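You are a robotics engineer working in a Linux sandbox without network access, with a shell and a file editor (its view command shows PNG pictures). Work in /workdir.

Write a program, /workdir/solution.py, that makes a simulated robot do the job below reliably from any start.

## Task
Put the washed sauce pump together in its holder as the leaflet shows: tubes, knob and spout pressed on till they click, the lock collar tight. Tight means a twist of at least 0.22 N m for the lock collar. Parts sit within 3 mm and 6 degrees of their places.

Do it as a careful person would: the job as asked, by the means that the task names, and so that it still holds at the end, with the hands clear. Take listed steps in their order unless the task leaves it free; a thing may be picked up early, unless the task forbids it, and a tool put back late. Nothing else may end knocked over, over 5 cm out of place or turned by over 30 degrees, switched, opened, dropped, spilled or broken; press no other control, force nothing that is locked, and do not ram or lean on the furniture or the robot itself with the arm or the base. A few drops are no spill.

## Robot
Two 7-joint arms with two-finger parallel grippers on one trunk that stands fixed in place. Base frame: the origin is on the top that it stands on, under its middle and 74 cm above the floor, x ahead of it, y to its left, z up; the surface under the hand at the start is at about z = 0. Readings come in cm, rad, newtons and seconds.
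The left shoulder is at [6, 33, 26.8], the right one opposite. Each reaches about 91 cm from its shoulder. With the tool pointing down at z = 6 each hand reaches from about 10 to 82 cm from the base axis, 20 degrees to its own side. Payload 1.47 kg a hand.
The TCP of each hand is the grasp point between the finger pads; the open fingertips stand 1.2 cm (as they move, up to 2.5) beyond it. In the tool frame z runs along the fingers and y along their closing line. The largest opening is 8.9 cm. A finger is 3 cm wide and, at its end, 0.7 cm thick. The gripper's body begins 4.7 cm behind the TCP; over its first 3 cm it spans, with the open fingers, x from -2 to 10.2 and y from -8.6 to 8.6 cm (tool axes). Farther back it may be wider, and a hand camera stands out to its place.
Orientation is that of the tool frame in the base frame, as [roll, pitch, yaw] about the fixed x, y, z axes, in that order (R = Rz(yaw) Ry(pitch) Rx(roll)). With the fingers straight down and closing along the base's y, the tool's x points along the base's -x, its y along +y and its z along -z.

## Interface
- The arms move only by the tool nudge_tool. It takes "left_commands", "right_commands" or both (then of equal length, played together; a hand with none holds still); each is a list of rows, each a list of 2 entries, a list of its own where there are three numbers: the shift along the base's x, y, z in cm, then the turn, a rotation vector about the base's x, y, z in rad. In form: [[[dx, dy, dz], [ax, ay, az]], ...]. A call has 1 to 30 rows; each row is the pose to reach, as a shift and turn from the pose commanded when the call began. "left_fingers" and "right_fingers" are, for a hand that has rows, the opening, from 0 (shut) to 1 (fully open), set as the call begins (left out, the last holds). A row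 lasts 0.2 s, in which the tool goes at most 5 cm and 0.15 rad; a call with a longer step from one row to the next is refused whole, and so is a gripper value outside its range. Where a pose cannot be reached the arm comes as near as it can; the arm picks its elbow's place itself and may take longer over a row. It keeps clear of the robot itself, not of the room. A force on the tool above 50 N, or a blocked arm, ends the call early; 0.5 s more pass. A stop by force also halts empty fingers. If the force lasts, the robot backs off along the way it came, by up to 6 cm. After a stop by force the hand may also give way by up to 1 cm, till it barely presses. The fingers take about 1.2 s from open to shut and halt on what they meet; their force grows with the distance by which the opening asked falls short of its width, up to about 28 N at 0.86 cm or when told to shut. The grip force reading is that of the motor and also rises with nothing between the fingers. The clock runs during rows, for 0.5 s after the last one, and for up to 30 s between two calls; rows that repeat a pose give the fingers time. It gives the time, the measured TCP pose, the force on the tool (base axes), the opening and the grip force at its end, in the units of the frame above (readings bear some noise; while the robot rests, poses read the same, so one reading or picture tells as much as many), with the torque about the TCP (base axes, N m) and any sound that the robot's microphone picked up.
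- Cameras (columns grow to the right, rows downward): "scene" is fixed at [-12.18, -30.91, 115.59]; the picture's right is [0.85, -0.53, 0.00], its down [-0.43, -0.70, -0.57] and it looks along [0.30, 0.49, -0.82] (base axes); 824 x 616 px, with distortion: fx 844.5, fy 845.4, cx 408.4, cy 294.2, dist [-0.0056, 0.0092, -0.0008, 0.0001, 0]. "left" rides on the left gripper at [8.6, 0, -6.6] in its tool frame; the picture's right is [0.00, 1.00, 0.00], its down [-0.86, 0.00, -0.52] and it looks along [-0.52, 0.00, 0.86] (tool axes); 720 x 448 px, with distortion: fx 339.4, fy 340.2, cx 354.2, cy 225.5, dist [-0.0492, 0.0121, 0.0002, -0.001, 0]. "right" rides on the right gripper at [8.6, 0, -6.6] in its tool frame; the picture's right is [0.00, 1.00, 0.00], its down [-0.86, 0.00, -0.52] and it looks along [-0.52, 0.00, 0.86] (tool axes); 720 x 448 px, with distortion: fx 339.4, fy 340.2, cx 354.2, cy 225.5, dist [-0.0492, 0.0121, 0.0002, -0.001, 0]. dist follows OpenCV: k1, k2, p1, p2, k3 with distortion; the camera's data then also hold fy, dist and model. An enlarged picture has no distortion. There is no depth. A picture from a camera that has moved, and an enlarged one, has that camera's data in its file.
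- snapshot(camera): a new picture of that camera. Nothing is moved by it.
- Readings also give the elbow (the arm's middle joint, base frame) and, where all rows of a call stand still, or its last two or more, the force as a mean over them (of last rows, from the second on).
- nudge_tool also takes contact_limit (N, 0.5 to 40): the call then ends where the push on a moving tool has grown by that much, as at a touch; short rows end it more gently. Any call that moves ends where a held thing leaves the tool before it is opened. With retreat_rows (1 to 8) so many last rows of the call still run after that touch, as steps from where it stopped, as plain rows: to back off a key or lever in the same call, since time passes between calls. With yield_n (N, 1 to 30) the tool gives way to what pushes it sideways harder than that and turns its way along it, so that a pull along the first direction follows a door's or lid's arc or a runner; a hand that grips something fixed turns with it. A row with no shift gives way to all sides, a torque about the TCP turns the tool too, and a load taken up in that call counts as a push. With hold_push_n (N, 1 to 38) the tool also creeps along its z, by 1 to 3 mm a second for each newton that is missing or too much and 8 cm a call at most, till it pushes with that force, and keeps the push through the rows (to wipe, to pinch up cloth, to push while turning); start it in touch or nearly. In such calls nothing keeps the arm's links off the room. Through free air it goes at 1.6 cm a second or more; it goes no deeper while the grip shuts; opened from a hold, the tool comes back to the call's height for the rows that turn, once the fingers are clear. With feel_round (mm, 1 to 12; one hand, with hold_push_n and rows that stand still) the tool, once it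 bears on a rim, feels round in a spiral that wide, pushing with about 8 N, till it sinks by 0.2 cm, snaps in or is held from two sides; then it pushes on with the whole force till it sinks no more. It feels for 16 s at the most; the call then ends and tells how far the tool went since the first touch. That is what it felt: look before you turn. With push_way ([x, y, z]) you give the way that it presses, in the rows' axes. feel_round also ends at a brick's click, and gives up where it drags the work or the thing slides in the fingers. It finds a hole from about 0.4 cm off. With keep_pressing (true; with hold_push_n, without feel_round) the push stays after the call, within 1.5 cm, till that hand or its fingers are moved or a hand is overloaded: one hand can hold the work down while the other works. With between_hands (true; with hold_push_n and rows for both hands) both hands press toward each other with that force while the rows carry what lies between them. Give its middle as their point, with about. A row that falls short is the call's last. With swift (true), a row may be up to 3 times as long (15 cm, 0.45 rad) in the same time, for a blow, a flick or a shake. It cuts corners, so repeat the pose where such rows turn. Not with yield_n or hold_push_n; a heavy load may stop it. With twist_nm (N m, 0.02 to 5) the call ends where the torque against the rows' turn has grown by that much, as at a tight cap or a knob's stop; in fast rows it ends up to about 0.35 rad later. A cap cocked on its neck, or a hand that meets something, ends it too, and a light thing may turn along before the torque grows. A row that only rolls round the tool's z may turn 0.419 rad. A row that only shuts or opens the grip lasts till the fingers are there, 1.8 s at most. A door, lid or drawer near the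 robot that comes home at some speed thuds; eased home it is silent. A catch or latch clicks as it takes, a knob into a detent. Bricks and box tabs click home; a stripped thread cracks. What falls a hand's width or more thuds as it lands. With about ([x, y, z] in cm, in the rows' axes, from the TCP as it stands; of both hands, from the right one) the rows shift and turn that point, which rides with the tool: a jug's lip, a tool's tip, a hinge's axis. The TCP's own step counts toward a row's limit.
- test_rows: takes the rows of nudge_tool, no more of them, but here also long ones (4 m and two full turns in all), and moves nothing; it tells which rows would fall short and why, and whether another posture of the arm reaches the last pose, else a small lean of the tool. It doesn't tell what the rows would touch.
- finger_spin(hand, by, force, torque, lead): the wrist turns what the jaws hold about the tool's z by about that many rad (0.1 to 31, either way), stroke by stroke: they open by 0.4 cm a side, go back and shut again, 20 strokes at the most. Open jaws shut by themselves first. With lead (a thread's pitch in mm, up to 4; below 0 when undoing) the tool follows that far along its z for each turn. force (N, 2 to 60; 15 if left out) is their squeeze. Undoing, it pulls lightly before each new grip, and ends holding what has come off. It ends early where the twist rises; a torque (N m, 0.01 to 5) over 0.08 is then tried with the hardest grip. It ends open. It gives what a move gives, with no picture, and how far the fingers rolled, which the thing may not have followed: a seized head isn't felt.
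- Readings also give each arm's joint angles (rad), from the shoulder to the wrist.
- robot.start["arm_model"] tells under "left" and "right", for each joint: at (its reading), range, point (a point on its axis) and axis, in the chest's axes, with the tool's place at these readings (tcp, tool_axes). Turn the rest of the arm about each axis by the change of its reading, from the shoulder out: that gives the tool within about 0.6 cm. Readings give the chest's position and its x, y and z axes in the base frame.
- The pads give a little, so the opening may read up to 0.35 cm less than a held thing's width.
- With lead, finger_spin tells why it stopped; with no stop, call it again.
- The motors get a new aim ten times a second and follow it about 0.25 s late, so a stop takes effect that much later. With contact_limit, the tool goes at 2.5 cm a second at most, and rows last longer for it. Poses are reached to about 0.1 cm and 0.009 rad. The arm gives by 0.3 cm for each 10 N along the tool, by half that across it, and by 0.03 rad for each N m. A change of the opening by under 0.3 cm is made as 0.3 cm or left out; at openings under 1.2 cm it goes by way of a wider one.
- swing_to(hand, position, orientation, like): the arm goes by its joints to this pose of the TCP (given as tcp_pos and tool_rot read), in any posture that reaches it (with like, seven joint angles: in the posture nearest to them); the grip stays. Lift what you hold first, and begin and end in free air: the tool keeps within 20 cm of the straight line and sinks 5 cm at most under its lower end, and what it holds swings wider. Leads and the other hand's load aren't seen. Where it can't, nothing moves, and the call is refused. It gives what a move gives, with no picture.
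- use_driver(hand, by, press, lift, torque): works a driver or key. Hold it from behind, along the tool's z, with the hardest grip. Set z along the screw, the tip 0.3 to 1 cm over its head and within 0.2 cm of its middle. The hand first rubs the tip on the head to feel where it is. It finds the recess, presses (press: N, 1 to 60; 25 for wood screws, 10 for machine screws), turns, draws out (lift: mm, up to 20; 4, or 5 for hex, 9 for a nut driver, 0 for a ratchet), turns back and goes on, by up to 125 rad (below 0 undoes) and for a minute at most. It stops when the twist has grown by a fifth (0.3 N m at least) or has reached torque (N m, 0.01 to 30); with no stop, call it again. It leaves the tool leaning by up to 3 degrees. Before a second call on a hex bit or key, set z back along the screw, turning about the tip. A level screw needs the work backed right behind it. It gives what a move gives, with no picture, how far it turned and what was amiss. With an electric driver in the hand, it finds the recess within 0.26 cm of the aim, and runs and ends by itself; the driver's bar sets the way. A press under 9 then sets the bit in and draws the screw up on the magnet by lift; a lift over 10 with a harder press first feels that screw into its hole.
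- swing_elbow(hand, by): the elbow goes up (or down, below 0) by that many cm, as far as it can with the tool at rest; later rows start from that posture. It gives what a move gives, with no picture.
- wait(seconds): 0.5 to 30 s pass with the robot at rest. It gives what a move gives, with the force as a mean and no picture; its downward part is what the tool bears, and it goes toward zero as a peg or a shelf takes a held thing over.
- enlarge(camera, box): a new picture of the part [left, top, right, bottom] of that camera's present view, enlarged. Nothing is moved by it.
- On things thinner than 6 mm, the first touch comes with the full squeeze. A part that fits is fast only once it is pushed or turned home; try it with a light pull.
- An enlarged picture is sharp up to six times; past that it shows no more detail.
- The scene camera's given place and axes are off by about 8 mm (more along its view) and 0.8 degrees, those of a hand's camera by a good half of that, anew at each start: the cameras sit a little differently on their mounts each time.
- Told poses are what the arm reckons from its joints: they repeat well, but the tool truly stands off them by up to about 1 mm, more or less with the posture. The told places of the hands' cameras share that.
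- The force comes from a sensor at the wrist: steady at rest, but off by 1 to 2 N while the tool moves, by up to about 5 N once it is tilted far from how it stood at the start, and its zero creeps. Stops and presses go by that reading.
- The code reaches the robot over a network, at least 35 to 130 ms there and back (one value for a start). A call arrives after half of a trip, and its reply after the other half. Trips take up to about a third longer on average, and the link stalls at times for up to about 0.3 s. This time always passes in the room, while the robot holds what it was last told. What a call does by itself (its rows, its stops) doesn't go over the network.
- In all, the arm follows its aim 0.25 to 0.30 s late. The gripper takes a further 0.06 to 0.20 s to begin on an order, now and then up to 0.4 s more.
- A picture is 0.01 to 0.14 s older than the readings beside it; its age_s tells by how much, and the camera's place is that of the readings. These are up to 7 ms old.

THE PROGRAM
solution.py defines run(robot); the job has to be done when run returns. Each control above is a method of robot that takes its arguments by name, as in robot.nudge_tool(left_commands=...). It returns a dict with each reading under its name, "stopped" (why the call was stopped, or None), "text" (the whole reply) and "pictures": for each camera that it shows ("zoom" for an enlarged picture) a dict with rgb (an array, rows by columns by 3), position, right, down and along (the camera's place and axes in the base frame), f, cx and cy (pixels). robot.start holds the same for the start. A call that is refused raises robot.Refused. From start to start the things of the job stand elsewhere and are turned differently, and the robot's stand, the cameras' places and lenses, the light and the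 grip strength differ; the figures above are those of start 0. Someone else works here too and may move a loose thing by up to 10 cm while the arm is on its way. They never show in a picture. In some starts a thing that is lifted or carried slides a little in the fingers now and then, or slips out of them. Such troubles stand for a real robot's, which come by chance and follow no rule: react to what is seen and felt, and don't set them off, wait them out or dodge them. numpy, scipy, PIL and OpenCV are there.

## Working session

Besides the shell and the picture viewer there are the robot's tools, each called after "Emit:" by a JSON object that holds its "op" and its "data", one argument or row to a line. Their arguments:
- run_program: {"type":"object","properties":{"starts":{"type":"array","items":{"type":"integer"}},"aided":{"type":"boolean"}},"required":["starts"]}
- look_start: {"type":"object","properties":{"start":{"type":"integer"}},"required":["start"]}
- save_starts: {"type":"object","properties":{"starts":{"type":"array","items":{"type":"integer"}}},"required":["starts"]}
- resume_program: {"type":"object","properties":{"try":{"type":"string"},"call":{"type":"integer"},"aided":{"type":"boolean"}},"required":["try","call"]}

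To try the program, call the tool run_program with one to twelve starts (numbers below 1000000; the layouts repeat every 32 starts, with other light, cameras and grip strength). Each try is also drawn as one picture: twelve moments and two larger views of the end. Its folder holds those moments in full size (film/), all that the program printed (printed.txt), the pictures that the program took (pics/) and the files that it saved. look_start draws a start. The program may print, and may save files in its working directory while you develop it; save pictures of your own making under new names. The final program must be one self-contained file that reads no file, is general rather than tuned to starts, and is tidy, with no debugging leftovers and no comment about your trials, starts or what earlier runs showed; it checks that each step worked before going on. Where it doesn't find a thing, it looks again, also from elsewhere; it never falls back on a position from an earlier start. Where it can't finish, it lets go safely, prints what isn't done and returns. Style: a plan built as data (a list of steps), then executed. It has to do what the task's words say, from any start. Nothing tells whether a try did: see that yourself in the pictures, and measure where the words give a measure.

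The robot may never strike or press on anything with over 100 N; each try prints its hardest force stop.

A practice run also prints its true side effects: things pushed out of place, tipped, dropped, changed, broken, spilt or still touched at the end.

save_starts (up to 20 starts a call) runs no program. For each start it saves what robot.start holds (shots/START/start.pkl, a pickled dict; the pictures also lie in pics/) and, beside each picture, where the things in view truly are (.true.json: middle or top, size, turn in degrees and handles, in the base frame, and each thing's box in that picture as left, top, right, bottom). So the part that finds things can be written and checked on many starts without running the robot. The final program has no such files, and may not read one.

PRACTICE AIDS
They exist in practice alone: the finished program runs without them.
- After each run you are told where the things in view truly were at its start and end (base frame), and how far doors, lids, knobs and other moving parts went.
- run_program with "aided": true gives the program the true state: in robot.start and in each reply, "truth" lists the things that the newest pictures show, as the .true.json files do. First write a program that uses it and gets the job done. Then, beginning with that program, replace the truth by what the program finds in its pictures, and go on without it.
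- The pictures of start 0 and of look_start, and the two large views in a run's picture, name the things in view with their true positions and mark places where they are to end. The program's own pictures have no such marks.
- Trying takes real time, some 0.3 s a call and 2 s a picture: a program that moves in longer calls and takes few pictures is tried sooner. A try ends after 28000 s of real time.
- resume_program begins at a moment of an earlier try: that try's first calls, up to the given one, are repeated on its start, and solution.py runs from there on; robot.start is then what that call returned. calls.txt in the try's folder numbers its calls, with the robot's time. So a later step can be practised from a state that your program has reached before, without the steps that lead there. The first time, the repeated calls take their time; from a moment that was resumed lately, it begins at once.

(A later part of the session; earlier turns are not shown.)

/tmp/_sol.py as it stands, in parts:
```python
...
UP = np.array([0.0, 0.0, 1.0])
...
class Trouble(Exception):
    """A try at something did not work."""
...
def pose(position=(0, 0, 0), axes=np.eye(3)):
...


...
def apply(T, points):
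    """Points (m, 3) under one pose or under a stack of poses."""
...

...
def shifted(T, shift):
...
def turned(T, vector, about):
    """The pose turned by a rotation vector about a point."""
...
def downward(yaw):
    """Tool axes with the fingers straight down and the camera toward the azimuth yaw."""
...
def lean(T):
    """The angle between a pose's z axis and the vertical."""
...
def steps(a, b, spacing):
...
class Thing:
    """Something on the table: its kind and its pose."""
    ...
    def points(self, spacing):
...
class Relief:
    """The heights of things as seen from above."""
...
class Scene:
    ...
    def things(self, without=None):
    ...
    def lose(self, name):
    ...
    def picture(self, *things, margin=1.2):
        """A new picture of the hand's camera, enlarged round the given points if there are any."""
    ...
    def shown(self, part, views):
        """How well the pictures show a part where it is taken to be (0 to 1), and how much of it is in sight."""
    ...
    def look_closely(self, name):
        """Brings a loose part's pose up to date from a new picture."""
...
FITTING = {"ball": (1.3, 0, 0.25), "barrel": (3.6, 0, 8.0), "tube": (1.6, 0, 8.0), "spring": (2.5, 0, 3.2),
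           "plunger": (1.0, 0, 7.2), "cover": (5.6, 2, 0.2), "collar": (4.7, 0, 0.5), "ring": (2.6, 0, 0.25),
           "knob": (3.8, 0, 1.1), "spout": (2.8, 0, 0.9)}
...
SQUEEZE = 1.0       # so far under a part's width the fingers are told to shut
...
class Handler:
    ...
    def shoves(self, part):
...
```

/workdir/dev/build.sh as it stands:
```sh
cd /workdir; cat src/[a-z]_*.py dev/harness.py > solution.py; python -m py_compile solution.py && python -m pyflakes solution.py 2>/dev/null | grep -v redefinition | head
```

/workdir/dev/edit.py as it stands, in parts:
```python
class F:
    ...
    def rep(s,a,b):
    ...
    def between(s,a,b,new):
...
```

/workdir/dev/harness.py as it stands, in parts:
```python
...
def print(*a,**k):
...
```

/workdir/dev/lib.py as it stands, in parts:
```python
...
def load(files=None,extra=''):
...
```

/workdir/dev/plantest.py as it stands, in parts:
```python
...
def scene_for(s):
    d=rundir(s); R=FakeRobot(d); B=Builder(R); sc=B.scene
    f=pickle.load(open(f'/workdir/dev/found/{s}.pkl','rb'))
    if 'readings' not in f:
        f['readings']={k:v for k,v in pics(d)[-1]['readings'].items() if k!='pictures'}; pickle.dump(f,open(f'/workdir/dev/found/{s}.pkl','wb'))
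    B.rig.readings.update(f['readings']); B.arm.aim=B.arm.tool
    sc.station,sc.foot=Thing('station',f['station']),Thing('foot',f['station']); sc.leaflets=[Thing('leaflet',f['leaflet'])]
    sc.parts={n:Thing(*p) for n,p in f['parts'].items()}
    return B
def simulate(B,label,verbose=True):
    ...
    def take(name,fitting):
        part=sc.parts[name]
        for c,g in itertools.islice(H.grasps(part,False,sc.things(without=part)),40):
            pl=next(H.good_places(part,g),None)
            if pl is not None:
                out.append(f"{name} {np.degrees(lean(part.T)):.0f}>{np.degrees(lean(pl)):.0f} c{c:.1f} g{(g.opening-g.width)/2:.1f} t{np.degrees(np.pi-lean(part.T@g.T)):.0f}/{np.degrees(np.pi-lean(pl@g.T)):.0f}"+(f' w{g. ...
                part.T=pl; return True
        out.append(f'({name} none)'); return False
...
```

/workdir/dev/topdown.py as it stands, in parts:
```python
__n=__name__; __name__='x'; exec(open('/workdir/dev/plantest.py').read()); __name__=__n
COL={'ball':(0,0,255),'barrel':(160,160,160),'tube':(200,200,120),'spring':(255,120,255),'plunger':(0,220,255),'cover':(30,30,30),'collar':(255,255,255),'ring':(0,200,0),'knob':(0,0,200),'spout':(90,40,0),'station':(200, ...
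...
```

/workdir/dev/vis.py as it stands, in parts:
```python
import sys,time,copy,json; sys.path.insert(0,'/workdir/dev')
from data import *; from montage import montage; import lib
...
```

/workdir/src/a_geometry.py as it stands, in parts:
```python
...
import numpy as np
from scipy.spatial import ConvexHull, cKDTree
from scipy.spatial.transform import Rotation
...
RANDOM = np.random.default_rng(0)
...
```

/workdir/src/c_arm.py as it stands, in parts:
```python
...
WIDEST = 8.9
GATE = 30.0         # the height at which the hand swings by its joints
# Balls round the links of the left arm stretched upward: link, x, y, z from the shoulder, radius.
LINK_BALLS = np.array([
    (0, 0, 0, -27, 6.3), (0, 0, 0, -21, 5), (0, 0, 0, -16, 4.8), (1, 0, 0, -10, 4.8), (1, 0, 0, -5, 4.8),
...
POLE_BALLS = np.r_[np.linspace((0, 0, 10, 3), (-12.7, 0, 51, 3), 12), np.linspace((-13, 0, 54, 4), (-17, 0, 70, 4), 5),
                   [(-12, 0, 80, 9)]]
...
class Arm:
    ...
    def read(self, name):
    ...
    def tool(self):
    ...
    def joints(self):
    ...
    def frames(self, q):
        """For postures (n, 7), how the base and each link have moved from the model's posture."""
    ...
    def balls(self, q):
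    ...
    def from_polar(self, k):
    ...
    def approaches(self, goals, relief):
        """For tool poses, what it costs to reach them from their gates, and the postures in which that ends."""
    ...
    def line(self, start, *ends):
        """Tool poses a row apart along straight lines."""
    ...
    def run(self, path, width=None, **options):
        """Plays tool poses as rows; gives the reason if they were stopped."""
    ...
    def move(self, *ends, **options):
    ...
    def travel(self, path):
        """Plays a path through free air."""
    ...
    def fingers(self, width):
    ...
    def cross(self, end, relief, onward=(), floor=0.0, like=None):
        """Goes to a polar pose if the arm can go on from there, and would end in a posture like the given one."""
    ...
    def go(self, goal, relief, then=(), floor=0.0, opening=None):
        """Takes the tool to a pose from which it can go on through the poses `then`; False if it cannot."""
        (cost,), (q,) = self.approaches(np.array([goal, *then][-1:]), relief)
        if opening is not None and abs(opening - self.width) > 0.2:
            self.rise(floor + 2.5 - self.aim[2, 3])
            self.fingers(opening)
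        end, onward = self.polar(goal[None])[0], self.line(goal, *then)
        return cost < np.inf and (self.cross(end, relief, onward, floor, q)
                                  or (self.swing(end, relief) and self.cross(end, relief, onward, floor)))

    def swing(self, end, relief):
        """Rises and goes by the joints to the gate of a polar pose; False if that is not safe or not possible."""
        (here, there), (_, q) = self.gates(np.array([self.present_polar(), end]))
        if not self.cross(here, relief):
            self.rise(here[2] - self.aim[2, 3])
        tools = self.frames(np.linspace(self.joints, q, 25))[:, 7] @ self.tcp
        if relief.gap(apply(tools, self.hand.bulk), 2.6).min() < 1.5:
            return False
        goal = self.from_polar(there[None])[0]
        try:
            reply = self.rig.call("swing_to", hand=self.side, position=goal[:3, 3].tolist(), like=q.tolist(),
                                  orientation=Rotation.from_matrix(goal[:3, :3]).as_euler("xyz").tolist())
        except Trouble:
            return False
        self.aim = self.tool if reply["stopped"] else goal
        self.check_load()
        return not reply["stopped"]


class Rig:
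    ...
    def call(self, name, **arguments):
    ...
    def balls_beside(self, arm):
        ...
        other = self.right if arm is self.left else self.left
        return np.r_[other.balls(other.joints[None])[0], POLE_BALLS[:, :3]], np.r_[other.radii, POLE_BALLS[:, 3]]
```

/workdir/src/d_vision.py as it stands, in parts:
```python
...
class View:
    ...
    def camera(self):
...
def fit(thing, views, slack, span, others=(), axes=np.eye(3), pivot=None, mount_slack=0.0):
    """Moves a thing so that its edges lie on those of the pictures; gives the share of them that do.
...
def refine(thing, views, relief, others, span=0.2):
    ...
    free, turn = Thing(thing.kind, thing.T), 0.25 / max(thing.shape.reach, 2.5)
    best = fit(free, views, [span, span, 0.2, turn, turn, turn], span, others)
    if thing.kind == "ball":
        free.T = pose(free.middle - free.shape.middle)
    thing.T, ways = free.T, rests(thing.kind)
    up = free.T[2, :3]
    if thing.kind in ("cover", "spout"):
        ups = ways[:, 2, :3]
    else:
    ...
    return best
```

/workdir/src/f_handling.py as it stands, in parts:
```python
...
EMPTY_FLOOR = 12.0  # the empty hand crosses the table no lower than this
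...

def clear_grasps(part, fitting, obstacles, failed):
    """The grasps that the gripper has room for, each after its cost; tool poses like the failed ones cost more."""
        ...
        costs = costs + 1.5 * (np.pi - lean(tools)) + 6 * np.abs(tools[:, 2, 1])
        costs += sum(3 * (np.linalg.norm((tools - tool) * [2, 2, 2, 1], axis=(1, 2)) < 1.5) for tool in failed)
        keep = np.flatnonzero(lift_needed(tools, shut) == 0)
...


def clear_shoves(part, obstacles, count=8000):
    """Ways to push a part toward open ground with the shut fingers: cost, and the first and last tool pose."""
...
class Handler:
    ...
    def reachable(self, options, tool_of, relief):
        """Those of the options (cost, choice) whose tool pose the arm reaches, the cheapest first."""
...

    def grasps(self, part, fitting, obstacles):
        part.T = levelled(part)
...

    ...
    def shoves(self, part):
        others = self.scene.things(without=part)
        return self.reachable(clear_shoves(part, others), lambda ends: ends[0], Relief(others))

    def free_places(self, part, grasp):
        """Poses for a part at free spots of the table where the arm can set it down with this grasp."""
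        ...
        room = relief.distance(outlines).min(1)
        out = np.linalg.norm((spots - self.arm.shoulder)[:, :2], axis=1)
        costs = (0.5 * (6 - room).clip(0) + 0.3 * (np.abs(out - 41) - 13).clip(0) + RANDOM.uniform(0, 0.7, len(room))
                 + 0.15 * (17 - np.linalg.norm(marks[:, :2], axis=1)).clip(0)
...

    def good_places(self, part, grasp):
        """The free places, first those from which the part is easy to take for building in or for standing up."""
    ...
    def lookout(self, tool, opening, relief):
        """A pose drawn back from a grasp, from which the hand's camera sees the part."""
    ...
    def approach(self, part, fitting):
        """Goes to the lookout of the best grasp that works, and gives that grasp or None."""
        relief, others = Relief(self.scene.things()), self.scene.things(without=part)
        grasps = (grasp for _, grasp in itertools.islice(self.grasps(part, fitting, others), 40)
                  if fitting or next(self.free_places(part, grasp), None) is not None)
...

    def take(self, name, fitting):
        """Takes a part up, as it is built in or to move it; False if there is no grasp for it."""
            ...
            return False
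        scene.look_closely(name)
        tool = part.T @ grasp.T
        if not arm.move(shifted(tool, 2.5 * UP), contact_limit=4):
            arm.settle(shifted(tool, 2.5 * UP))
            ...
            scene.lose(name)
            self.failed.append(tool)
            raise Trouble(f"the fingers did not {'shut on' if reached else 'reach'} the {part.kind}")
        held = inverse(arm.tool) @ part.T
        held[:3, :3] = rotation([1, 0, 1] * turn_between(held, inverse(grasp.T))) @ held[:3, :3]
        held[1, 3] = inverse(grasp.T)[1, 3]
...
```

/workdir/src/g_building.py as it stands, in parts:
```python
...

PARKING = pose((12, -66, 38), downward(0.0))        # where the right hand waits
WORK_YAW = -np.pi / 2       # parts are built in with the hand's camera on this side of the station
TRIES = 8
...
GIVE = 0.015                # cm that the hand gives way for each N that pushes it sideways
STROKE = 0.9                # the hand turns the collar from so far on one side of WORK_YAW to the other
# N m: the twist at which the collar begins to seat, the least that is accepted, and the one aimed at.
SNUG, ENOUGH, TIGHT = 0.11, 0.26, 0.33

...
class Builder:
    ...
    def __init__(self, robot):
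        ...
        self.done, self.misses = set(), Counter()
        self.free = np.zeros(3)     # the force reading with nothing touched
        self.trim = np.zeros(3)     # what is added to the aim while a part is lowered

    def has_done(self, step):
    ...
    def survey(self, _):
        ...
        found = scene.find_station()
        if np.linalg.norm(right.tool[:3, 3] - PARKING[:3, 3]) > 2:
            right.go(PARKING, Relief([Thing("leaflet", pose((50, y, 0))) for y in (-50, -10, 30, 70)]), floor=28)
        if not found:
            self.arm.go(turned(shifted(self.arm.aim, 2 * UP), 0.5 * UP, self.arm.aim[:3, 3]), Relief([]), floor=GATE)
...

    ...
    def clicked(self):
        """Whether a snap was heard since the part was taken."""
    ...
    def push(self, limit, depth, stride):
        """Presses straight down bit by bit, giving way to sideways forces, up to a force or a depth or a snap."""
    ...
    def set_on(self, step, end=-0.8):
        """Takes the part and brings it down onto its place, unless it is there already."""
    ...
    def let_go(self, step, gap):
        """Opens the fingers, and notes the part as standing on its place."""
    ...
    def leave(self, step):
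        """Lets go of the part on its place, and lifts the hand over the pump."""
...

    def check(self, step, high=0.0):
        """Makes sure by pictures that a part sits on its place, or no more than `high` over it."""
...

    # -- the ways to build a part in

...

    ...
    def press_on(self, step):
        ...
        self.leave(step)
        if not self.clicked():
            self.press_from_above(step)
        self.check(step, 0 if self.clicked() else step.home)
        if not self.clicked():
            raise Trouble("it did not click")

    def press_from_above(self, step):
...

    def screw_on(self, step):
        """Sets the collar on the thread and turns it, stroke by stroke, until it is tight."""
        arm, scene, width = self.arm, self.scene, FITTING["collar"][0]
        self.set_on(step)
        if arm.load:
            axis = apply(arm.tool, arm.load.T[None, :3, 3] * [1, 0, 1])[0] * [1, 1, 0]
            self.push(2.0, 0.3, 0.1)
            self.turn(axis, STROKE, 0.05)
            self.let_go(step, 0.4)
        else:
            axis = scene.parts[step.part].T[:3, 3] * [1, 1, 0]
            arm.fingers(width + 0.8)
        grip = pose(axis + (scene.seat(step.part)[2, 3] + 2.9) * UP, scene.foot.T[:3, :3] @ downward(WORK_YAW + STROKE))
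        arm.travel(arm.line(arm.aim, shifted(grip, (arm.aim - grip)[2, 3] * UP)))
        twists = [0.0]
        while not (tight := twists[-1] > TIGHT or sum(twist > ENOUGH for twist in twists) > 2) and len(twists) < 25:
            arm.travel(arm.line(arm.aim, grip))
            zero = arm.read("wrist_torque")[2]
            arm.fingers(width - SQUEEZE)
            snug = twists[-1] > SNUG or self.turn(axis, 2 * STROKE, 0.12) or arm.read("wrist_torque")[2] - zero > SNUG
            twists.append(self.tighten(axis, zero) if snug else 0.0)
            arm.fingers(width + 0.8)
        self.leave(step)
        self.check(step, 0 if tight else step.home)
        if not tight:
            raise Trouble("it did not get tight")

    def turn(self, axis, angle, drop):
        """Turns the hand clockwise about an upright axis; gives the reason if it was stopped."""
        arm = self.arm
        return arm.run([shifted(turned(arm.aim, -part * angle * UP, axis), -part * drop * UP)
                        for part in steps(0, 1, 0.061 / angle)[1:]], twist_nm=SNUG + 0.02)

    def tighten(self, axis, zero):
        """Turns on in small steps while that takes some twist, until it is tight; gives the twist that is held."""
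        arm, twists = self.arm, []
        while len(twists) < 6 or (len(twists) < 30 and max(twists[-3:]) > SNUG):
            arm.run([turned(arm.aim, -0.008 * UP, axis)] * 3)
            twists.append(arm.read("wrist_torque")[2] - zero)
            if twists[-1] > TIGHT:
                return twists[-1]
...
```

```bash
cd /workdir && awk '/== screw_on/,/== slide_on ring 1/' runs/020_start168/log.txt | cut -c1-220 | tail -75
```

```text
  fit collar q 0.73 moved [-0.01  0.05 -0.01] [-1.1  0.   0. ] at [30.16 34.44 22.17] lean 1.1 err [ 0.06 -0.06  0.07] tilt 0
  fit plunger q 0.75 moved [-0.12  0.02 -0.  ] [ 0. -0. -0.] at [30.12 33.37 13.6 ] lean 0.1 err [ 0.12 -0.03 -0.  ] tilt 0
  fit barrel q 0.63 moved [-0.02  0.    0.  ] [0. 0. 0.] at [30.07 33.47  7.54] lean 0.9 err [ 0.07  0.07 -0.06] tilt 0
533 t720 nul 2  p 30.1 33.2 22.83 r -3.138 0.017 -1.566 F -0.5 -1.0 -0.3 M 0.17 -0.06 -0.02 w 4.68  
  LINEUP collar [0. 0. 0.] held [30.11 33.33 20.06] targets [30.12 33.37] [30.08 33.39] load y -0.0
534 t721 nul 4 limit=3 p 30.12 33.29 21.93 r -3.138 0.017 -1.566 F -0.2 -0.9 -0.3 M 0.16 -0.02 -0.02 w 4.68  
535 t722 nul 4 limit=3 p 30.1 33.21 21.13 r -3.138 0.017 -1.566 F -0.4 -1.2 -0.3 M 0.18 -0.05 -0.01 w 4.68  
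536 t724 nul 3 limit=3 p 30.08 33.21 20.5 r -3.138 0.017 -1.566 F -0.4 -1.0 -0.3 M 0.16 -0.04 -0.01 w 4.68  
537 t727 nul 14 limit=3 p 30.16 33.25 17.19 r -3.138 0.017 -1.566 F -0.2 -1.0 0.1 M 0.16 -0.01 -0.01 w 4.68  
538 t729 nul 4 limit=3 p 30.07 33.22 16.36 r -3.138 0.017 -1.566 F -0.6 -0.7 -0.1 M 0.13 -0.07 -0.02 w 4.68  
539 t730 nul 3 limit=3 p 30.1 33.3 15.72 r -3.138 0.017 -1.566 F -0.3 -0.9 -0.5 M 0.16 -0.03 -0.03 w 4.68  
540 t732 nul 10 limit=3 p 30.06 33.3 14.69 r -3.14 0.017 -1.566 F -0.1 -0.9 0.5 M 0.15 0.02 -0.01 w 4.68 row 6: touch 
  LOWER collar True height 0.52 held [30.07 33.43] trim [-0.01  0.    0.  ]
541 t733 nul 3  p 30.06 33.3 14.69 r -3.14 0.017 -1.566 F -1.0 -0.8 3.0 M 0.12 0.1 -0.01 w 4.68  
542 t737 nul 15 nm=0.13 p 30.01 33.35 14.66 r -3.14 0.021 -2.468 F -0.8 -1.1 3.3 M 0.16 -0.03 0.03 w 4.68  
543 t738 nul 1 fingers=0.62 p 30.03 33.35 14.57 r -3.14 0.021 -2.468 F -0.2 -1.3 0.4 M 0.21 -0.01 0.0 w 5.52  
544 t741 nul 14  p 30.09 33.41 14.55 r 3.141 -0.002 -0.672 F -0.2 -1.1 0.4 M 0.18 -0.02 -0.01 w 5.52  
545 t742 nul 1  p 30.07 33.39 14.34 r 3.14 -0.002 -0.674 F -0.3 -1.0 0.5 M 0.17 -0.03 -0.02 w 5.52  
546 t744 nul 1 fingers=0.42 p 30.08 33.39 14.36 r -3.141 -0.003 -0.676 F -0.6 -0.9 0.6 M 0.15 -0.08 -0.01 w 4.6  
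547 t750 nul 30 nm=0.13 p 30.06 33.4 14.29 r 3.138 0.0 -2.47 F -1.3 -1.5 3.8 M 0.17 -0.01 0.02 w 4.6  
548 t751 nul 1 fingers=0.62 p 30.04 33.42 14.16 r 3.138 0.0 -2.47 F -0.2 -0.8 0.2 M 0.13 -0.04 -0.03 w 5.56  
549 t755 nul 14  p 30.12 33.37 14.26 r 3.138 0.005 -0.668 F -0.3 -1.0 0.3 M 0.16 -0.03 -0.02 w 5.56  
550 t756 nul 1 fingers=0.42 p 30.14 33.37 14.39 r 3.138 0.005 -0.67 F -0.2 -1.2 0.9 M 0.19 -0.02 -0.02 w 4.68  
551 t763 nul 30 nm=0.13 p 30.05 33.4 14.34 r 3.138 -0.002 -2.473 F -3.1 -2.0 4.7 M 0.18 0.03 0.01 w 4.68  
552 t764 nul 1 fingers=0.62 p 30.03 33.4 14.33 r 3.138 0.0 -2.473 F -0.6 -0.9 0.2 M 0.14 -0.08 -0.02 w 5.52  
553 t768 nul 14  p 30.09 33.37 14.34 r -3.138 0.005 -0.676 F -0.3 -0.8 0.5 M 0.14 -0.04 -0.02 w 5.52  
554 t770 nul 1 fingers=0.42 p 30.09 33.36 14.34 r 3.141 0.0 -0.675 F -0.5 -0.9 0.7 M 0.16 -0.05 -0.01 w 4.56  
555 t776 nul 30 nm=0.13 p 30.06 33.42 14.28 r 3.14 -0.002 -2.47 F -3.4 -1.6 4.4 M 0.16 0.04 0.01 w 4.56  
556 t778 nul 1 fingers=0.62 p 30.04 33.42 14.27 r 3.14 -0.002 -2.471 F -0.2 -0.9 0.3 M 0.16 -0.01 -0.02 w 5.48  
557 t781 nul 14  p 30.11 33.42 14.27 r 3.14 0.005 -0.677 F -0.2 -1.1 0.6 M 0.18 -0.02 -0.01 w 5.48  
558 t782 nul 1 fingers=0.42 p 30.1 33.42 14.37 r 3.14 0.005 -0.673 F -0.1 -0.9 1.0 M 0.13 0.03 0.0 w 4.68  
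559 t789 nul 30 nm=0.13 p 30.06 33.4 14.31 r 3.138 0.004 -2.472 F -1.3 -0.6 3.5 M 0.14 0.0 0.02 w 4.68  
560 t790 nul 1 fingers=0.62 p 30.06 33.4 14.18 r 3.138 0.004 -2.472 F -0.1 -0.9 0.2 M 0.15 0.0 -0.02 w 5.52  
561 t794 nul 14  p 30.06 33.36 14.29 r 3.138 0.007 -0.67 F -0.3 -1.1 0.4 M 0.18 -0.03 -0.02 w 5.52  
562 t795 nul 1 fingers=0.42 p 30.05 33.37 14.3 r -3.136 0.002 -0.672 F -0.2 -0.3 0.5 M 0.18 -0.06 0.0 w 4.6  
563 t802 nul 30 nm=0.13 p 30.04 33.39 14.24 r 3.14 0.003 -2.473 F -0.1 -1.0 0.3 M 0.14 0.02 -0.01 w 4.6  
564 t803 nul 1 fingers=0.62 p 30.04 33.39 14.24 r 3.14 0.003 -2.473 F 0.2 -1.0 0.3 M 0.18 0.04 -0.02 w 5.56  
565 t806 nul 14  p 30.11 33.38 14.34 r 3.14 0.004 -0.672 F -0.1 -1.2 0.4 M 0.2 0.0 -0.02 w 5.56  
566 t808 nul 1 fingers=0.42 p 30.08 33.39 14.29 r 3.14 0.004 -0.674 F -0.3 -1.0 0.7 M 0.18 -0.03 0.0 w 4.68  
567 t814 nul 30 nm=0.13 p 30.04 33.41 14.24 r 3.138 0.002 -2.471 F -0.5 0.6 0.7 M 0.31 0.11 -0.02 w 4.68  
568 t815 nul 1 fingers=0.62 p 30.04 33.41 14.23 r 3.138 0.002 -2.471 F -0.1 -0.8 0.3 M 0.14 0.0 -0.02 w 5.48  
569 t819 nul 14  p 30.13 33.38 14.29 r 3.138 0.005 -0.672 F 0.0 -1.0 0.3 M 0.17 0.01 -0.01 w 5.48  
570 t820 nul 1 fingers=0.42 p 30.13 33.38 14.3 r 3.138 0.005 -0.674 F 0.1 -0.7 0.7 M 0.14 -0.02 -0.01 w 4.68  
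571 t827 nul 30 nm=0.13 p 30.05 33.41 14.23 r 3.136 -0.002 -2.473 F -2.4 -1.8 1.0 M 0.19 0.07 0.01 w 4.64  
572 t828 nul 1 fingers=0.62 p 30.04 33.41 14.23 r 3.14 0.007 -2.473 F 0.0 -0.6 0.5 M 0.12 0.02 -0.01 w 5.48  
573 t831 nul 14  p 30.14 33.39 14.31 r -3.141 0.004 -0.668 F -0.3 -1.0 0.3 M 0.16 -0.03 -0.02 w 5.48  
574 t833 nul 1 fingers=0.42 p 30.09 33.39 14.3 r -3.141 0.002 -0.67 F 0.1 -0.6 1.1 M 0.14 0.0 -0.01 w 4.64  
575 t839 nul 30 nm=0.13 p 30.08 33.41 14.27 r 3.136 0.0 -2.475 F -1.4 -0.7 2.8 M 0.16 0.03 0.02 w 4.64  
576 t840 nul 1 fingers=0.62 p 30.1 33.41 14.22 r 3.136 0.0 -2.475 F -0.1 -0.6 0.6 M 0.12 0.0 -0.01 w 5.48  
577 t844 nul 14  p 30.09 33.38 14.32 r 3.14 0.006 -0.669 F 0.1 -0.7 0.6 M 0.11 0.03 -0.02 w 5.48  
578 t845 nul 1 fingers=0.42 p 30.08 33.41 14.29 r 3.14 0.006 -0.67 F -0.2 -0.7 0.7 M 0.16 0.02 -0.02 w 4.68  
579 t852 nul 30 nm=0.13 p 30.04 33.42 14.23 r 3.137 0.0 -2.471 F -0.2 -0.9 0.5 M 0.15 0.02 0.01 w 4.68  
580 t853 nul 1 fingers=0.62 p 30.04 33.42 14.23 r 3.136 0.0 -2.473 F -0.2 -0.6 0.4 M 0.12 -0.01 -0.02 w 5.52  
581 t857 nul 14  p 30.09 33.39 14.28 r -3.142 0.005 -0.672 F -0.6 -1.0 0.1 M 0.16 -0.07 -0.01 w 5.52  
582 t858 nul 1 fingers=0.42 p 30.09 33.38 14.28 r -3.142 0.005 -0.674 F -0.3 -1.0 0.5 M 0.16 -0.04 0.0 w 4.56  
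583 t866 nul 30 nm=0.13 p 30.04 33.42 14.25 r 3.138 0.004 -2.469 F -0.6 -0.6 0.6 M 0.17 -0.03 -0.1 w 4.56 row 30: the torque grew by the amount asked 
584 t867 nul 3  p 30.04 33.42 14.25 r 3.138 0.004 -2.469 F -0.4 -0.7 0.7 M 0.14 -0.01 -0.03 w 4.56  
585 t868 nul 3  p 30.03 33.42 14.25 r 3.138 0.004 -2.477 F -0.4 -1.2 0.7 M 0.19 -0.02 0.15 w 4.56  
586 t869 nul 3  p 30.03 33.42 14.25 r 3.138 0.004 -2.482 F -0.6 -0.9 0.8 M 0.13 -0.06 0.17 w 4.56  
587 t870 nul 3  p 30.02 33.43 14.25 r 3.138 0.002 -2.494 F -0.7 -0.6 0.7 M 0.15 -0.03 0.17 w 4.56  
588 t872 nul 3  p 30.02 33.43 14.25 r 3.138 0.001 -2.497 F -0.3 -1.2 0.4 M 0.17 -0.02 0.18 w 4.56  
589 t873 nul 3  p 30.02 33.43 14.25 r 3.138 0.002 -2.511 F -0.3 -1.0 0.4 M 0.14 -0.01 0.16 w 4.56  
590 t874 nul 3  p 30.02 33.43 14.25 r 3.138 0.002 -2.515 F -0.1 -0.9 0.6 M 0.11 -0.01 0.2 w 4.56  
591 t875 nul 3  p 30.02 33.44 14.25 r 3.138 0.002 -2.525 F 0.1 -1.5 0.4 M 0.2 0.01 0.23 w 4.56  
592 t877 nul 3  p 30.03 33.44 14.25 r 3.138 0.002 -2.525 F 0.3 -1.1 0.5 M 0.16 0.01 0.22 w 4.56  
593 t878 nul 3  p 30.03 33.44 14.25 r 3.138 0.002 -2.536 F -0.1 -1.2 0.5 M 0.15 -0.02 0.24 w 4.56  
594 t879 nul 3  p 30.04 33.44 14.25 r 3.138 0.002 -2.544 F 0.5 -1.3 0.5 M 0.18 0.04 0.28 w 4.56  
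595 t880 nul 3  p 30.05 33.44 14.26 r 3.136 0.001 -2.553 F 0.4 -1.2 0.5 M 0.15 0.0 0.31 w 4.56  
596 t882 nul 3  p 30.07 33.44 14.26 r 3.136 0.0 -2.561 F 0.4 -1.4 0.3 M 0.18 -0.01 0.33 w 4.56  
597 t883 nul 1 fingers=0.62 p 30.06 33.44 14.25 r 3.137 0.0 -2.569 F -0.2 -1.2 0.3 M 0.2 -0.01 -0.02 w 5.48  
598 t884 nul 3  p 29.97 33.45 22.57 r 3.137 0.002 -2.571 F -0.1 -1.1 0.4 M 0.19 0.01 -0.02 w 5.48  
600 enlarge camera=left box=[236, 136, 447, 267]
  fit collar q 0.78 moved [0.04 0.03 0.  ] [ 0.1 -0.1 -0.1] at [30.16 33.46 12.25] lean 0.1 err [ 0.06 -0.04  0.05] tilt 0
  shown collar 0.71 sight 0.50 views 1
== slide_on ring 1 call 600 cpu 75
```

```bash
cd /workdir && cp -r src /workdir/dev/src_020 && cat > /tmp/ed.py <<'EOF'
import sys; sys.path.insert(0,'/workdir/dev')
from edit import F
g=F('g_building.py')
g.rep('''PARKING = pose((12, -66, 38), downward(0.0))        # where the right hand waits
''','''PARKING = pose((12, -66, 38), downward(0.0))        # where the right hand goes to be out of the way
PARKED = np.array([-2.6, 0, 1.1, 1.7, 0, 1.44, -1.4])       # its posture from there on, with the shoulder turned away
''')
g.rep('''STROKE = 0.9                # the hand turns the collar from so far on one side of WORK_YAW to the other
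''','''STROKE = 0.9                # the hand turns the collar from so far on one side of WORK_YAW to the other
LAST_STROKE = 0.3           # the same for the strokes that tighten it
''')
g.rep('''SNUG, ENOUGH, TIGHT = 0.11, 0.26, 0.33''','''SNUG, ENOUGH, TIGHT = 0.11, 0.27, 0.33''')
g.rep('''        if np.linalg.norm(right.tool[:3, 3] - PARKING[:3, 3]) > 2:
            right.go(PARKING, Relief([Thing("leaflet", pose((50, y, 0))) for y in (-50, -10, 30, 70)]), floor=28)
''','''        if right.tool[1, 3] > PARKING[1, 3] + 2:
            if right.go(PARKING, Relief([Thing("leaflet", pose((50, y, 0))) for y in (-50, -10, 30, 70)]), floor=28):
                right.swing_to(PARKED)
''')
g.between('    def check(self, step, high=0.0):','    # -- the ways to build a part in','''    def seen(self, step, high=0.0):
        """Whether pictures show a part on its place, or no more than `high` over it; notes how it sits."""
        arm, scene, part = self.arm, self.scene, self.scene.parts[step.part]
        place = part.T
        for turn, slack in ((STROKE, 0.15), (-2 * STROKE, 0.3), (0, 0.5)):
            view = scene.picture(part.points(1.0))
            for height in np.arange(0, high + 0.1, 0.4):
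                part.T = shifted(place, height * UP)
                fit(part, [view], slack * np.array([1, 1, 0.13, 0.07, 0.07, 0.2]), slack + 0.05, scene.things(without=part))
                score, sight = scene.shown(part, [view])
                part.T = shifted(part.T, -height * UP) if score > 0.4 else place
                if score > 0.4 or sight < 0.18:
                    return True
            arm.travel(arm.line(arm.aim, turned(shifted(arm.aim, 1.5 * UP), turn * UP, arm.aim[:3, 3])))
        return False

    def check(self, step, high=0.0):
        if not self.seen(step, high):
            self.scene.lose(step.part)
            raise Trouble("it is not seen on its place")

''')
g.rep('''        self.check(step, 0 if self.clicked() else step.home)
        if not self.clicked():
            raise Trouble("it did not click")
''','''        if not self.clicked():
            self.check(step, step.home)
            raise Trouble("it did not click")
        self.seen(step)
''')
g.between('    def screw_on(self, step):',None,'''    def screw_on(self, step):
        """Sets the collar on the thread and turns it, stroke by stroke, until it is tight."""
        arm = self.arm
        self.set_on(step)
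        if arm.load:
            self.push(2.0, 0.3, 0.1)
            self.turn(apply(arm.tool, arm.load.T[None, :3, 3] * [1, 0, 1])[0], STROKE, 0.05)
            self.let_go(step, 0.4)
        else:
            arm.fingers(FITTING["collar"][0] + 1.6)
        tight = self.wind(step)
        self.leave(step)
        if not tight:
            self.check(step, step.home)
            raise Trouble("it did not get tight")

    def wind(self, step):
        """Turns the collar in long strokes while it runs freely, then in short ones; whether it has got tight."""
        arm, width, seat = self.arm, FITTING["collar"][0], self.scene.seat(step.part)[:3, 3]
        snug, twists = False, []
        for _ in range(28):
            grip = pose(seat + 2.9 * UP, self.scene.foot.T[:3, :3] @ downward(WORK_YAW + (LAST_STROKE if snug else STROKE)))
            arm.travel(arm.line(arm.aim, shifted(grip, (arm.aim - grip)[2, 3] * UP), grip))
            self.free_twist = arm.read("wrist_torque")[2]
            arm.fingers(width - SQUEEZE)
            if abs(arm.width - width) > 0.4:
                arm.fingers(width + 0.8)
                return False
            if snug:
                twists.append(self.tighten(seat))
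                snug = twists[-1] > SNUG + 0.03
            else:
                snug = self.turn(seat, 2 * STROKE, 0.12) or self.twist > SNUG
            arm.fingers(width + 0.8)
            if max(twists, default=0) > TIGHT or sum(twist > ENOUGH for twist in twists) > 1:
                return True
        return False

    @property
    def twist(self):
        return self.arm.read("wrist_torque")[2] - self.free_twist

    def turn(self, axis, angle, drop):
        """Turns the hand clockwise about the upright through a point; gives the reason if it was stopped."""
        arm = self.arm
        return arm.run([shifted(turned(arm.aim, -part * angle * UP, axis), -part * drop * UP)
                        for part in steps(0, 1, 0.061 / angle)[1:]], twist_nm=SNUG + 0.02)

    def tighten(self, axis):
        """Turns the hand on in small steps until the collar is tight; gives the greatest twist."""
        arm, greatest = self.arm, 0.0
        for _ in range(round(2 * LAST_STROKE / 0.025)):
            stopped = arm.run([turned(arm.aim, -part * 0.025 * UP, axis) for part in (0.5, 1)])
            greatest = max(greatest, self.twist)
            if stopped or greatest > TIGHT:
                break
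        return greatest
''')
g.rep('''        self.free = np.zeros(3)     # the force reading with nothing touched
''','''        self.free = np.zeros(3)     # the force reading with nothing touched
        self.free_twist = 0.0       # the same for the torque about the upright
''')
c=F('c_arm.py')
c.between('''        goal = self.from_polar(there[None])[0]
        try:''','''        try:
            reply = self.rig.call("swing_to"''','''        return self.swing_to(q)

    def swing_to(self, q):
        """Goes by the joints to a posture; False if that is not possible."""
        goal = self.frames(q[None])[0, 7] @ self.tcp
''')
c.rep('''        return np.r_[other.balls(other.joints[None])[0], POLE_BALLS[:, :3]], np.r_[other.radii, POLE_BALLS[:, 3]]''',
'''        return np.r_[other.balls(other.joints[None])[0], POLE_BALLS[:, :3]], np.r_[other.radii + BERTH, POLE_BALLS[:, 3]]''')
c.rep('''GATE = 30.0         # the height at which the hand swings by its joints
''','''GATE = 30.0         # the height at which the hand swings by its joints
BERTH = 1.5         # the extra room that the arms leave between each other
''')
d=F('d_vision.py')
d.rep('''    best = fit(free, views, [span, span, 0.2, turn, turn, turn], span, others)
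    if thing.kind == "ball":''','''    best = fit(free, views, [span, span, 0.2, turn, turn, turn], span, others)
    sunk = -free.points(0.3)[:, 2].min()
    if sunk > 0.1:
        sight = np.mean([view.camera[:3, 3] for view in views], 0) - free.middle
        free.T = shifted(free.T, sunk * (sight / sight[2] if len(views) == 1 else UP))
        best = fit(free, views, [span, span, 0, turn / 2, turn / 2, turn], span, others)
    if thing.kind == "ball":''')
EOF
python /tmp/ed.py && cat dev/vis.py | head -40; sed -n '/def swing(/,/^class Rig/p' src/c_arm.py
```

```text
import sys,time,copy,json; sys.path.insert(0,'/workdir/dev')
from data import *; from montage import montage; import lib
S=lib.load(); globals().update({k:v for k,v in vars(S).items() if not k.startswith('__')})
np.set_printoptions(precision=2,suppress=True,linewidth=170)
NAMES={'valve ball':'ball','return spring':'spring','plunger':'plunger','pump cover':'cover','portion ring':'ring','outlet tube':'tube','lock collar':'collar','red knob':'knob','swivel spout':'spout','pump barrel':'barrel','valve foot':'foot','sauce pump leaflet':'leaflet'}
def readpic(f):
    p=json.load(open(f[:-4]+'.json')); p=dict(p.get('camera',p)) if isinstance(p.get('camera'),dict) else p; p['rgb']=cv2.imread(f)[...,::-1].copy(); return p
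class FakeRobot:
    def __init__(s,d):
        s.start=pickle.load(open(d+'/start.pkl','rb'))
        if 'pictures' not in s.start: s.start['pictures']={n:readpic(f'{d}/pics/000_{n}.png') for n in('scene','left','right')}
    def snapshot(s,camera): return dict(pictures={camera:s.start['pictures'][camera]})
def overlay(v,things,others=(),scale=1,box=None):
    im=cv2.resize(v.image[...,::-1].copy(),None,fx=scale,fy=scale,interpolation=cv2.INTER_CUBIC)
    for t in things:
        pl=apply(t.T,v.outline(t,[o for o in (*things,*others) if o is not t])[0]); u,w,_=v.pixels(local(v.camera,pl))
        for a,b in zip(u,w): cv2.circle(im,(int(((a+.5)*scale-.5)*16),int(((b+.5)*scale-.5)*16)),14,(255,0,255),-1,cv2.LINE_AA,4)
    return im if box is None else im[box[1]*scale:box[3]*scale,box[0]*scale:box[2]*scale]
def truths(P):
    out=[]
    for p in P:
        for t in p['truth'] or []:
            if t['name'] in NAMES and not any(o['name']==t['name'] and np.linalg.norm(np.subtract(o['centre'],t['centre']))<0.5 for o in out): out.append(t)
    return out
    def swing(self, end, relief):
        """Rises and goes by the joints to the gate of a polar pose; False if that is not safe or not possible."""
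        (here, there), (_, q) = self.gates(np.array([self.present_polar(), end]))
        if not self.cross(here, relief):
            self.rise(here[2] - self.aim[2, 3])
        tools = self.frames(np.linspace(self.joints, q, 25))[:, 7] @ self.tcp
        if relief.gap(apply(tools, self.hand.bulk), 2.6).min() < 1.5:
            return False
        return self.swing_to(q)

    def swing_to(self, q):
        """Goes by the joints to a posture; False if that is not possible."""
        goal = self.frames(q[None])[0, 7] @ self.tcp
        try:
            reply = self.rig.call("swing_to", hand=self.side, position=goal[:3, 3].tolist(), like=q.tolist(),
                                  orientation=Rotation.from_matrix(goal[:3, :3]).as_euler("xyz").tolist())
        except Trouble:
            return False
        self.aim = self.tool if reply["stopped"] else goal
        self.check_load()
        return not reply["stopped"]


class Rig:
```

```bash
cd /workdir && cat > /tmp/ed.py <<'EOF'
import sys; sys.path.insert(0,'/workdir/dev')
from edit import F
f=F('f_handling.py')
f.rep('''def clear_grasps(part, fitting, obstacles, failed):''','''def alike(tools, tool):
    return np.linalg.norm((tools - tool) * [2, 2, 2, 1], axis=(-2, -1)) < 1.5


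def clear_grasps(part, fitting, obstacles, failed):''')
f.rep('''sum(3 * (np.linalg.norm((tools - tool) * [2, 2, 2, 1], axis=(1, 2)) < 1.5) for tool in failed)''','''sum(3 * alike(tools, tool) for tool in failed)''')
f.rep('''    def grasps(self, part, fitting, obstacles):''','''    def remoteness(self, spots):
        """How awkward it is for the hand to work at these spots of the table."""
        own, other = (np.linalg.norm((spots - arm.shoulder)[..., :2], axis=-1) for arm in (self.arm, self.scene.rig.right))
        return 0.3 * (np.abs(own - 41) - 13).clip(0) + 0.2 * (24 - other).clip(0)

    def grasps(self, part, fitting, obstacles):''')
f.rep('''        return self.reachable(clear_shoves(part, others), lambda ends: ends[0], Relief(others))''',
'''        shoves = [(cost + self.remoteness(ends[1][:3, 3]), ends) for cost, ends in clear_shoves(part, others)]
        return self.reachable(shoves, lambda ends: ends[0], Relief(others))''')
f.rep('''        out = np.linalg.norm((spots - self.arm.shoulder)[:, :2], axis=1)
        costs = (0.5 * (6 - room).clip(0) + 0.3 * (np.abs(out - 41) - 13).clip(0) + RANDOM''','''        costs = (0.5 * (6 - room).clip(0) + self.remoteness(spots) + RANDOM''')
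f.between('''        relief, others = Relief(self.scene.things()), self.scene.things(without=part)
        grasps = (grasp for''','''    def take(self''','''        relief, tried = Relief(self.scene.things()), []
        for _, grasp in itertools.islice(self.grasps(part, fitting, self.scene.things(without=part)), 400):
            tool = part.T @ grasp.T
            if len(tried) < 15 and not any(alike(tool, other) for other in tried):
                tried.append(tool)
                if ((fitting or next(self.free_places(part, grasp), None) is not None)
                        and self.arm.go(self.lookout(tool, grasp.opening, relief), relief,
                                        [shifted(tool, 2.5 * UP), tool], EMPTY_FLOOR, grasp.opening)):
                    return grasp
        return None

''')
f.rep('''        scene.look_closely(name)
        tool = part.T @ grasp.T
        if not arm.move(''','''        self.failed.append(part.T @ grasp.T)
        scene.look_closely(name)
        tool = part.T @ grasp.T
        if not arm.move(''')
f.rep('''            self.failed.append(tool)
            raise Trouble(f"the fingers did not {'shut on' if reached else 'reach'} the {part.kind}")
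''','''            raise Trouble(f"the fingers did not {'shut on' if reached else 'reach'} the {part.kind}")
        self.failed.pop()
''')
c=F('c_arm.py')
c.rep('''        (cost,), (q,) = self.approaches(np.array([goal, *then][-1:]), relief)
        if opening''','''        costs, postures = self.approaches(np.array([goal, *then]), relief)
        if costs.max() == np.inf:
            return False
        if opening''')
c.rep('''        return cost < np.inf and (self.cross(end, relief, onward, floor, q)
                                  or (self.swing(end, relief) and self.cross(end, relief, onward, floor)))''',
'''        return (self.cross(end, relief, onward, floor, postures[-1])
                or (self.swing(end, relief) and self.cross(end, relief, onward, floor)))''')
a=F('a_geometry.py'); a.rep('import ConvexHull, cKDTree','import ConvexHull')
p=open('/workdir/dev/plantest.py').read()
if 'PARKED' not in p:
    p=p.replace("B.arm.aim=B.arm.tool\n","B.arm.aim=B.arm.tool; B.rig.readings['right_joint angles']=PARKED\n",1)
    p=p.replace("""            pl=next(H.good_places(part,g),None)
""","""            rel=Relief(sc.things()); tool=part.T@g.T
            if B.arm.approaches(np.array([H.lookout(tool,g.opening,rel),shifted(tool,2.5*UP)]),rel)[0].max()==np.inf: continue
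            pl=next(H.good_places(part,g),None)
""")
    open('/workdir/dev/plantest.py','w').write(p)
EOF
python /tmp/ed.py && grep -n cKDTree src/*.py dev/lib.py; cat dev/lib.py; bash dev/build.sh; (python dev/plantest.py $(seq 128 143) > /tmp/p1.txt 2>&1 &  python dev/plantest.py $(seq 144 159) > /tmp/p2.txt 2>&1; wait); cat /tmp/p1.txt /tmp/p2.txt | awk '{n=gsub(/\|/,"|"); bad=index($0,"**")?substr($0,index($0,"**"),60):""; none=gsub(/none/,"none"); print $1,$2,n,"none="none,bad}' | paste - - - -
```

```text
import glob,sys,os,types,pickle,json
def load(files=None,extra=''):
    src=''.join(open(f).read() for f in (files or sorted(glob.glob('/workdir/src/[a-z]_*.py'))))+extra
    open('/tmp/_sol.py','w').write(src)
    m=types.ModuleType('sol'); sys.modules['sol']=m; exec(compile(src,'/tmp/_sol.py','exec'),m.__dict__); return m
128 15s 3 none=0 	129 15s 4 none=0 	130 24s 7 none=0 	131 16s 4 none=0 
132 21s 5 none=0 	133 16s 4 none=0 	134 27s 4 none=0 	135 17s 4 none=0 
136 19s 5 none=0 	137 21s 5 none=0 	138 24s 4 none=0 	139 12s 3 none=0 
140 24s 7 none=0 	141 17s 4 none=0 	142 20s 5 none=0 	Traceback (most 0 none=0 
File "/tmp/_sol.py", 0 none=0 	reply = 0 none=0 **arguments)	~~~~~~~^^^^^^^^^^^^^^^^^^  0 none=0 	AttributeError: 'FakeRobot' 0 none=0 
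  0 none=0 	During handling 0 none=0 	  0 none=0 	Traceback (most 0 none=0 
File "/workdir/dev/plantest.py", 0 none=0 	for s 0 none=0 	~~~~~~~~^^^^^^^^^^^^^^^^^^^^^  0 none=0 	File "/workdir/dev/plantest.py", 0 none=0 
H.make_handy(step.part)  0 none=0 	~~~~~~~~~~~~^^^^^^^^^^^  0 none=0 	File "/tmp/_sol.py", 0 none=0 	self.move_aside(name)  0 none=0 
~~~~~~~~~~~~~~~^^^^^^  0 none=0 	File "/tmp/_sol.py", 0 none=0 	if not 0 none=0 	~~~~~~~~~~^^^^^^  0 none=0 
File "/tmp/_sol.py", 0 none=0 	if arm.go(shifted(start, 0 none=0 	~~~~~~^^^^^^^^^^^^^^^^^^^^^^^^^^^^^^^^^^^^^^^^^^^^^^^^^^^^^^^^^^^^^^^^^^^^^^^^^^^^^^^^  0 none=0 	File "/tmp/_sol.py", 0 none=0 
self.fingers(opening)  0 none=0 	~~~~~~~~~~~~^^^^^^^^^  0 none=0 	File "/tmp/_sol.py", 0 none=0 	self.run([self.aim], width) 0 none=0 
~~~~~~~~^^^^^^^^^^^^^^^^^^^  0 none=0 	File "/tmp/_sol.py", 0 none=0 	reply = 0 none=0 **{f"{self.side}_commands": self.rows(part)}, **options)	File "/tmp/_sol.py", 0 none=0 
except self.robot.Refused 0 none=0 	^^^^^^^^^^^^^^^^^^  0 none=0 	AttributeError: 'FakeRobot' 0 none=0 	144 25s 5 none=0 
145 28s 6 none=0 	146 25s 5 none=0 	147 23s 4 none=0 	148 20s 5 none=0 
149 18s 4 none=0 	150 23s 6 none=0 	151 21s 6 none=0 	152 20s 3 none=0 
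153 16s 3 none=0 	154 14s 4 none=0 	155 21s 5 none=1 	156 6s 3 none=2 **no grasp was found for the ball**
157 18s 4 none=0 	158 13s 2 none=0 	159 12s 7 none=1 	
```

```bash
cd /workdir && grep -E "^(155|159)" /tmp/p2.txt; python - <<'EOF'
import sys; sys.argv=['x']
src=open('/workdir/dev/plantest.py').read().split("if __name__")[0]
exec(src)
B=scene_for(143)
for n,p in B.scene.parts.items(): print(n,p.middle,round(np.degrees(lean(p.T))))
H=B.handler
H.shove=lambda n:(print('SHOVE',n),False)[1]
simulate(B,'143')
EOF
```

```text
155 21s (ball 2 none) | tube 0>0 c0.0 g1.0 t0/0 | barrel 87>0 c4.5 g1.0 t42/45 | ring 2 0>0 c2.4 g1.0 t15/15 | knob 0>0 c1.3 g1.0 t15/15 | #
159 12s (ball 2 none) | plunger 78>0 c2.7 g1.0 t18/60 | cover 1>0 c0.5 g1.0 t1/0 | barrel 87>0 c2.5 g1.0 t27/60 | ring 2 0>0 c3.8 g0.6 t15/15 | knob 0>0 c0.1 g1.0 t0/0 | spout 0>0 c0.0 g1.0 t0/0 | #
tube [44.65 47.56  6.8 ] 0
cover [47.36 37.33  1.26] 20
knob [18.88 -3.04  1.45] 0
spout [41.52  7.68  1.55] 0
plunger [25.35 37.35  1.04] 96
barrel [35.87 32.82  2.06] 87
ring 1 [36.6  18.66  0.6 ] 0
ring 2 [11.55 10.02  0.6 ] 0
ball 1 [38.54 65.79  0.65] 0
ball 2 [13.36 53.56  0.65] 0
collar [23.7  12.95  0.85] 0
spring [16.84 28.34  2.25] 0
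SHOVE cover
143 5s barrel 87>0 c5.7 g0.9 t31/60 | (cover none) | tube 0>0 c0.0 g1.0 t0/0 | (cover none) | **no grasp was found for the cover**
```

```bash
cd /workdir && python - <<'EOF'
import sys; sys.argv=['x']
src=open('/workdir/dev/plantest.py').read().split("if __name__")[0]
exec(src)
B=scene_for(143); sc=B.scene; H=B.handler
sc.parts['barrel'].T=pose((20,60,0))
part=sc.parts['cover']; print(part.T, sc.leaflets[0].T[:3,3])
for tube in (0,1):
    if tube: sc.parts['tube'].T=pose((10,60,0))
    cg=clear_grasps(part,False,sc.things(without=part),[]); print('clear',len(cg),[(round(c,1),g.width,g.opening) for c,g in cg[:8]])
    gs=list(H.grasps(part,False,sc.things(without=part))); print('reach',len(gs))
    rel=Relief(sc.things())
    for c,g in gs[:10]:
        tool=part.T@g.T
        print(round(c,1),g.width,g.opening,tool[:3,3],B.arm.approaches(np.array([H.lookout(tool,g.opening,rel),shifted(tool,2.5*UP),tool]),rel)[0], next(H.free_places(part,g),None) is not None)
    sh=list(itertools.islice(H.shoves(part),5)); print('shoves',[(round(c,1),e[0][:3,3],e[1][:3,3]) for c,e in sh])
EOF
```

```text
[[ 0.03  0.94  0.34 47.23]
 [-1.    0.03  0.01 37.32]
 [ 0.   -0.34  0.94  0.88]
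 [ 0.    0.    0.    1.  ]] [51.89 31.56  0.  ]
clear 3 [(np.float64(1.6), 6.26, 8.26), (np.float64(2.1), 6.26, 8.26), (np.float64(3.1), 6.26, 8.26)]
reach 0
shoves [(np.float64(4.5), array([47.8 , 44.85,  4.15]), array([47.8 , 37.35,  4.15])), (np.float64(5.3), array([46.59, 44.35,  3.92]), array([46.59, 36.85,  3.92])), (np.float64(5.3), array([47.02, 44.21,  4.41]), array([47.02, 36.71,  4.41])), (np.float64(6.2), array([45.54, 43.99,  4.82]), array([45.54, 36.49,  4.82])), (np.float64(6.3), array([41.31, 42.8 ,  4.52]), array([43.25, 35.55,  4.52]))]
clear 6 [(np.float64(1.6), 2.26, 4.26), (np.float64(2.1), 2.26, 4.26), (np.float64(3.1), 2.26, 4.26), (np.float64(1.6), 6.26, 8.26), (np.float64(2.1), 6.26, 8.26), (np.float64(3.1), 6.26, 8.26)]
reach 1
2.5 2.26 4.26 [47.97 42.22  3.89] [ inf  inf 0.97] True
shoves [(np.float64(3.9), array([49.23, 45.16,  3.24]), array([49.23, 37.66,  3.24])), (np.float64(4.0), array([47.91, 45.71,  3.64]), array([47.91, 38.21,  3.64])), (np.float64(4.0), array([47.63, 46.83,  3.79]), array([47.63, 39.33,  3.79])), (np.float64(4.1), array([48.33, 46.64,  3.82]), array([48.33, 39.14,  3.82])), (np.float64(4.1), array([48.6 , 45.59,  3.87]), array([48.6 , 38.09,  3.87]))]
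```

```bash
cd /workdir && bash dev/build.sh
```

```text
(no output)
```

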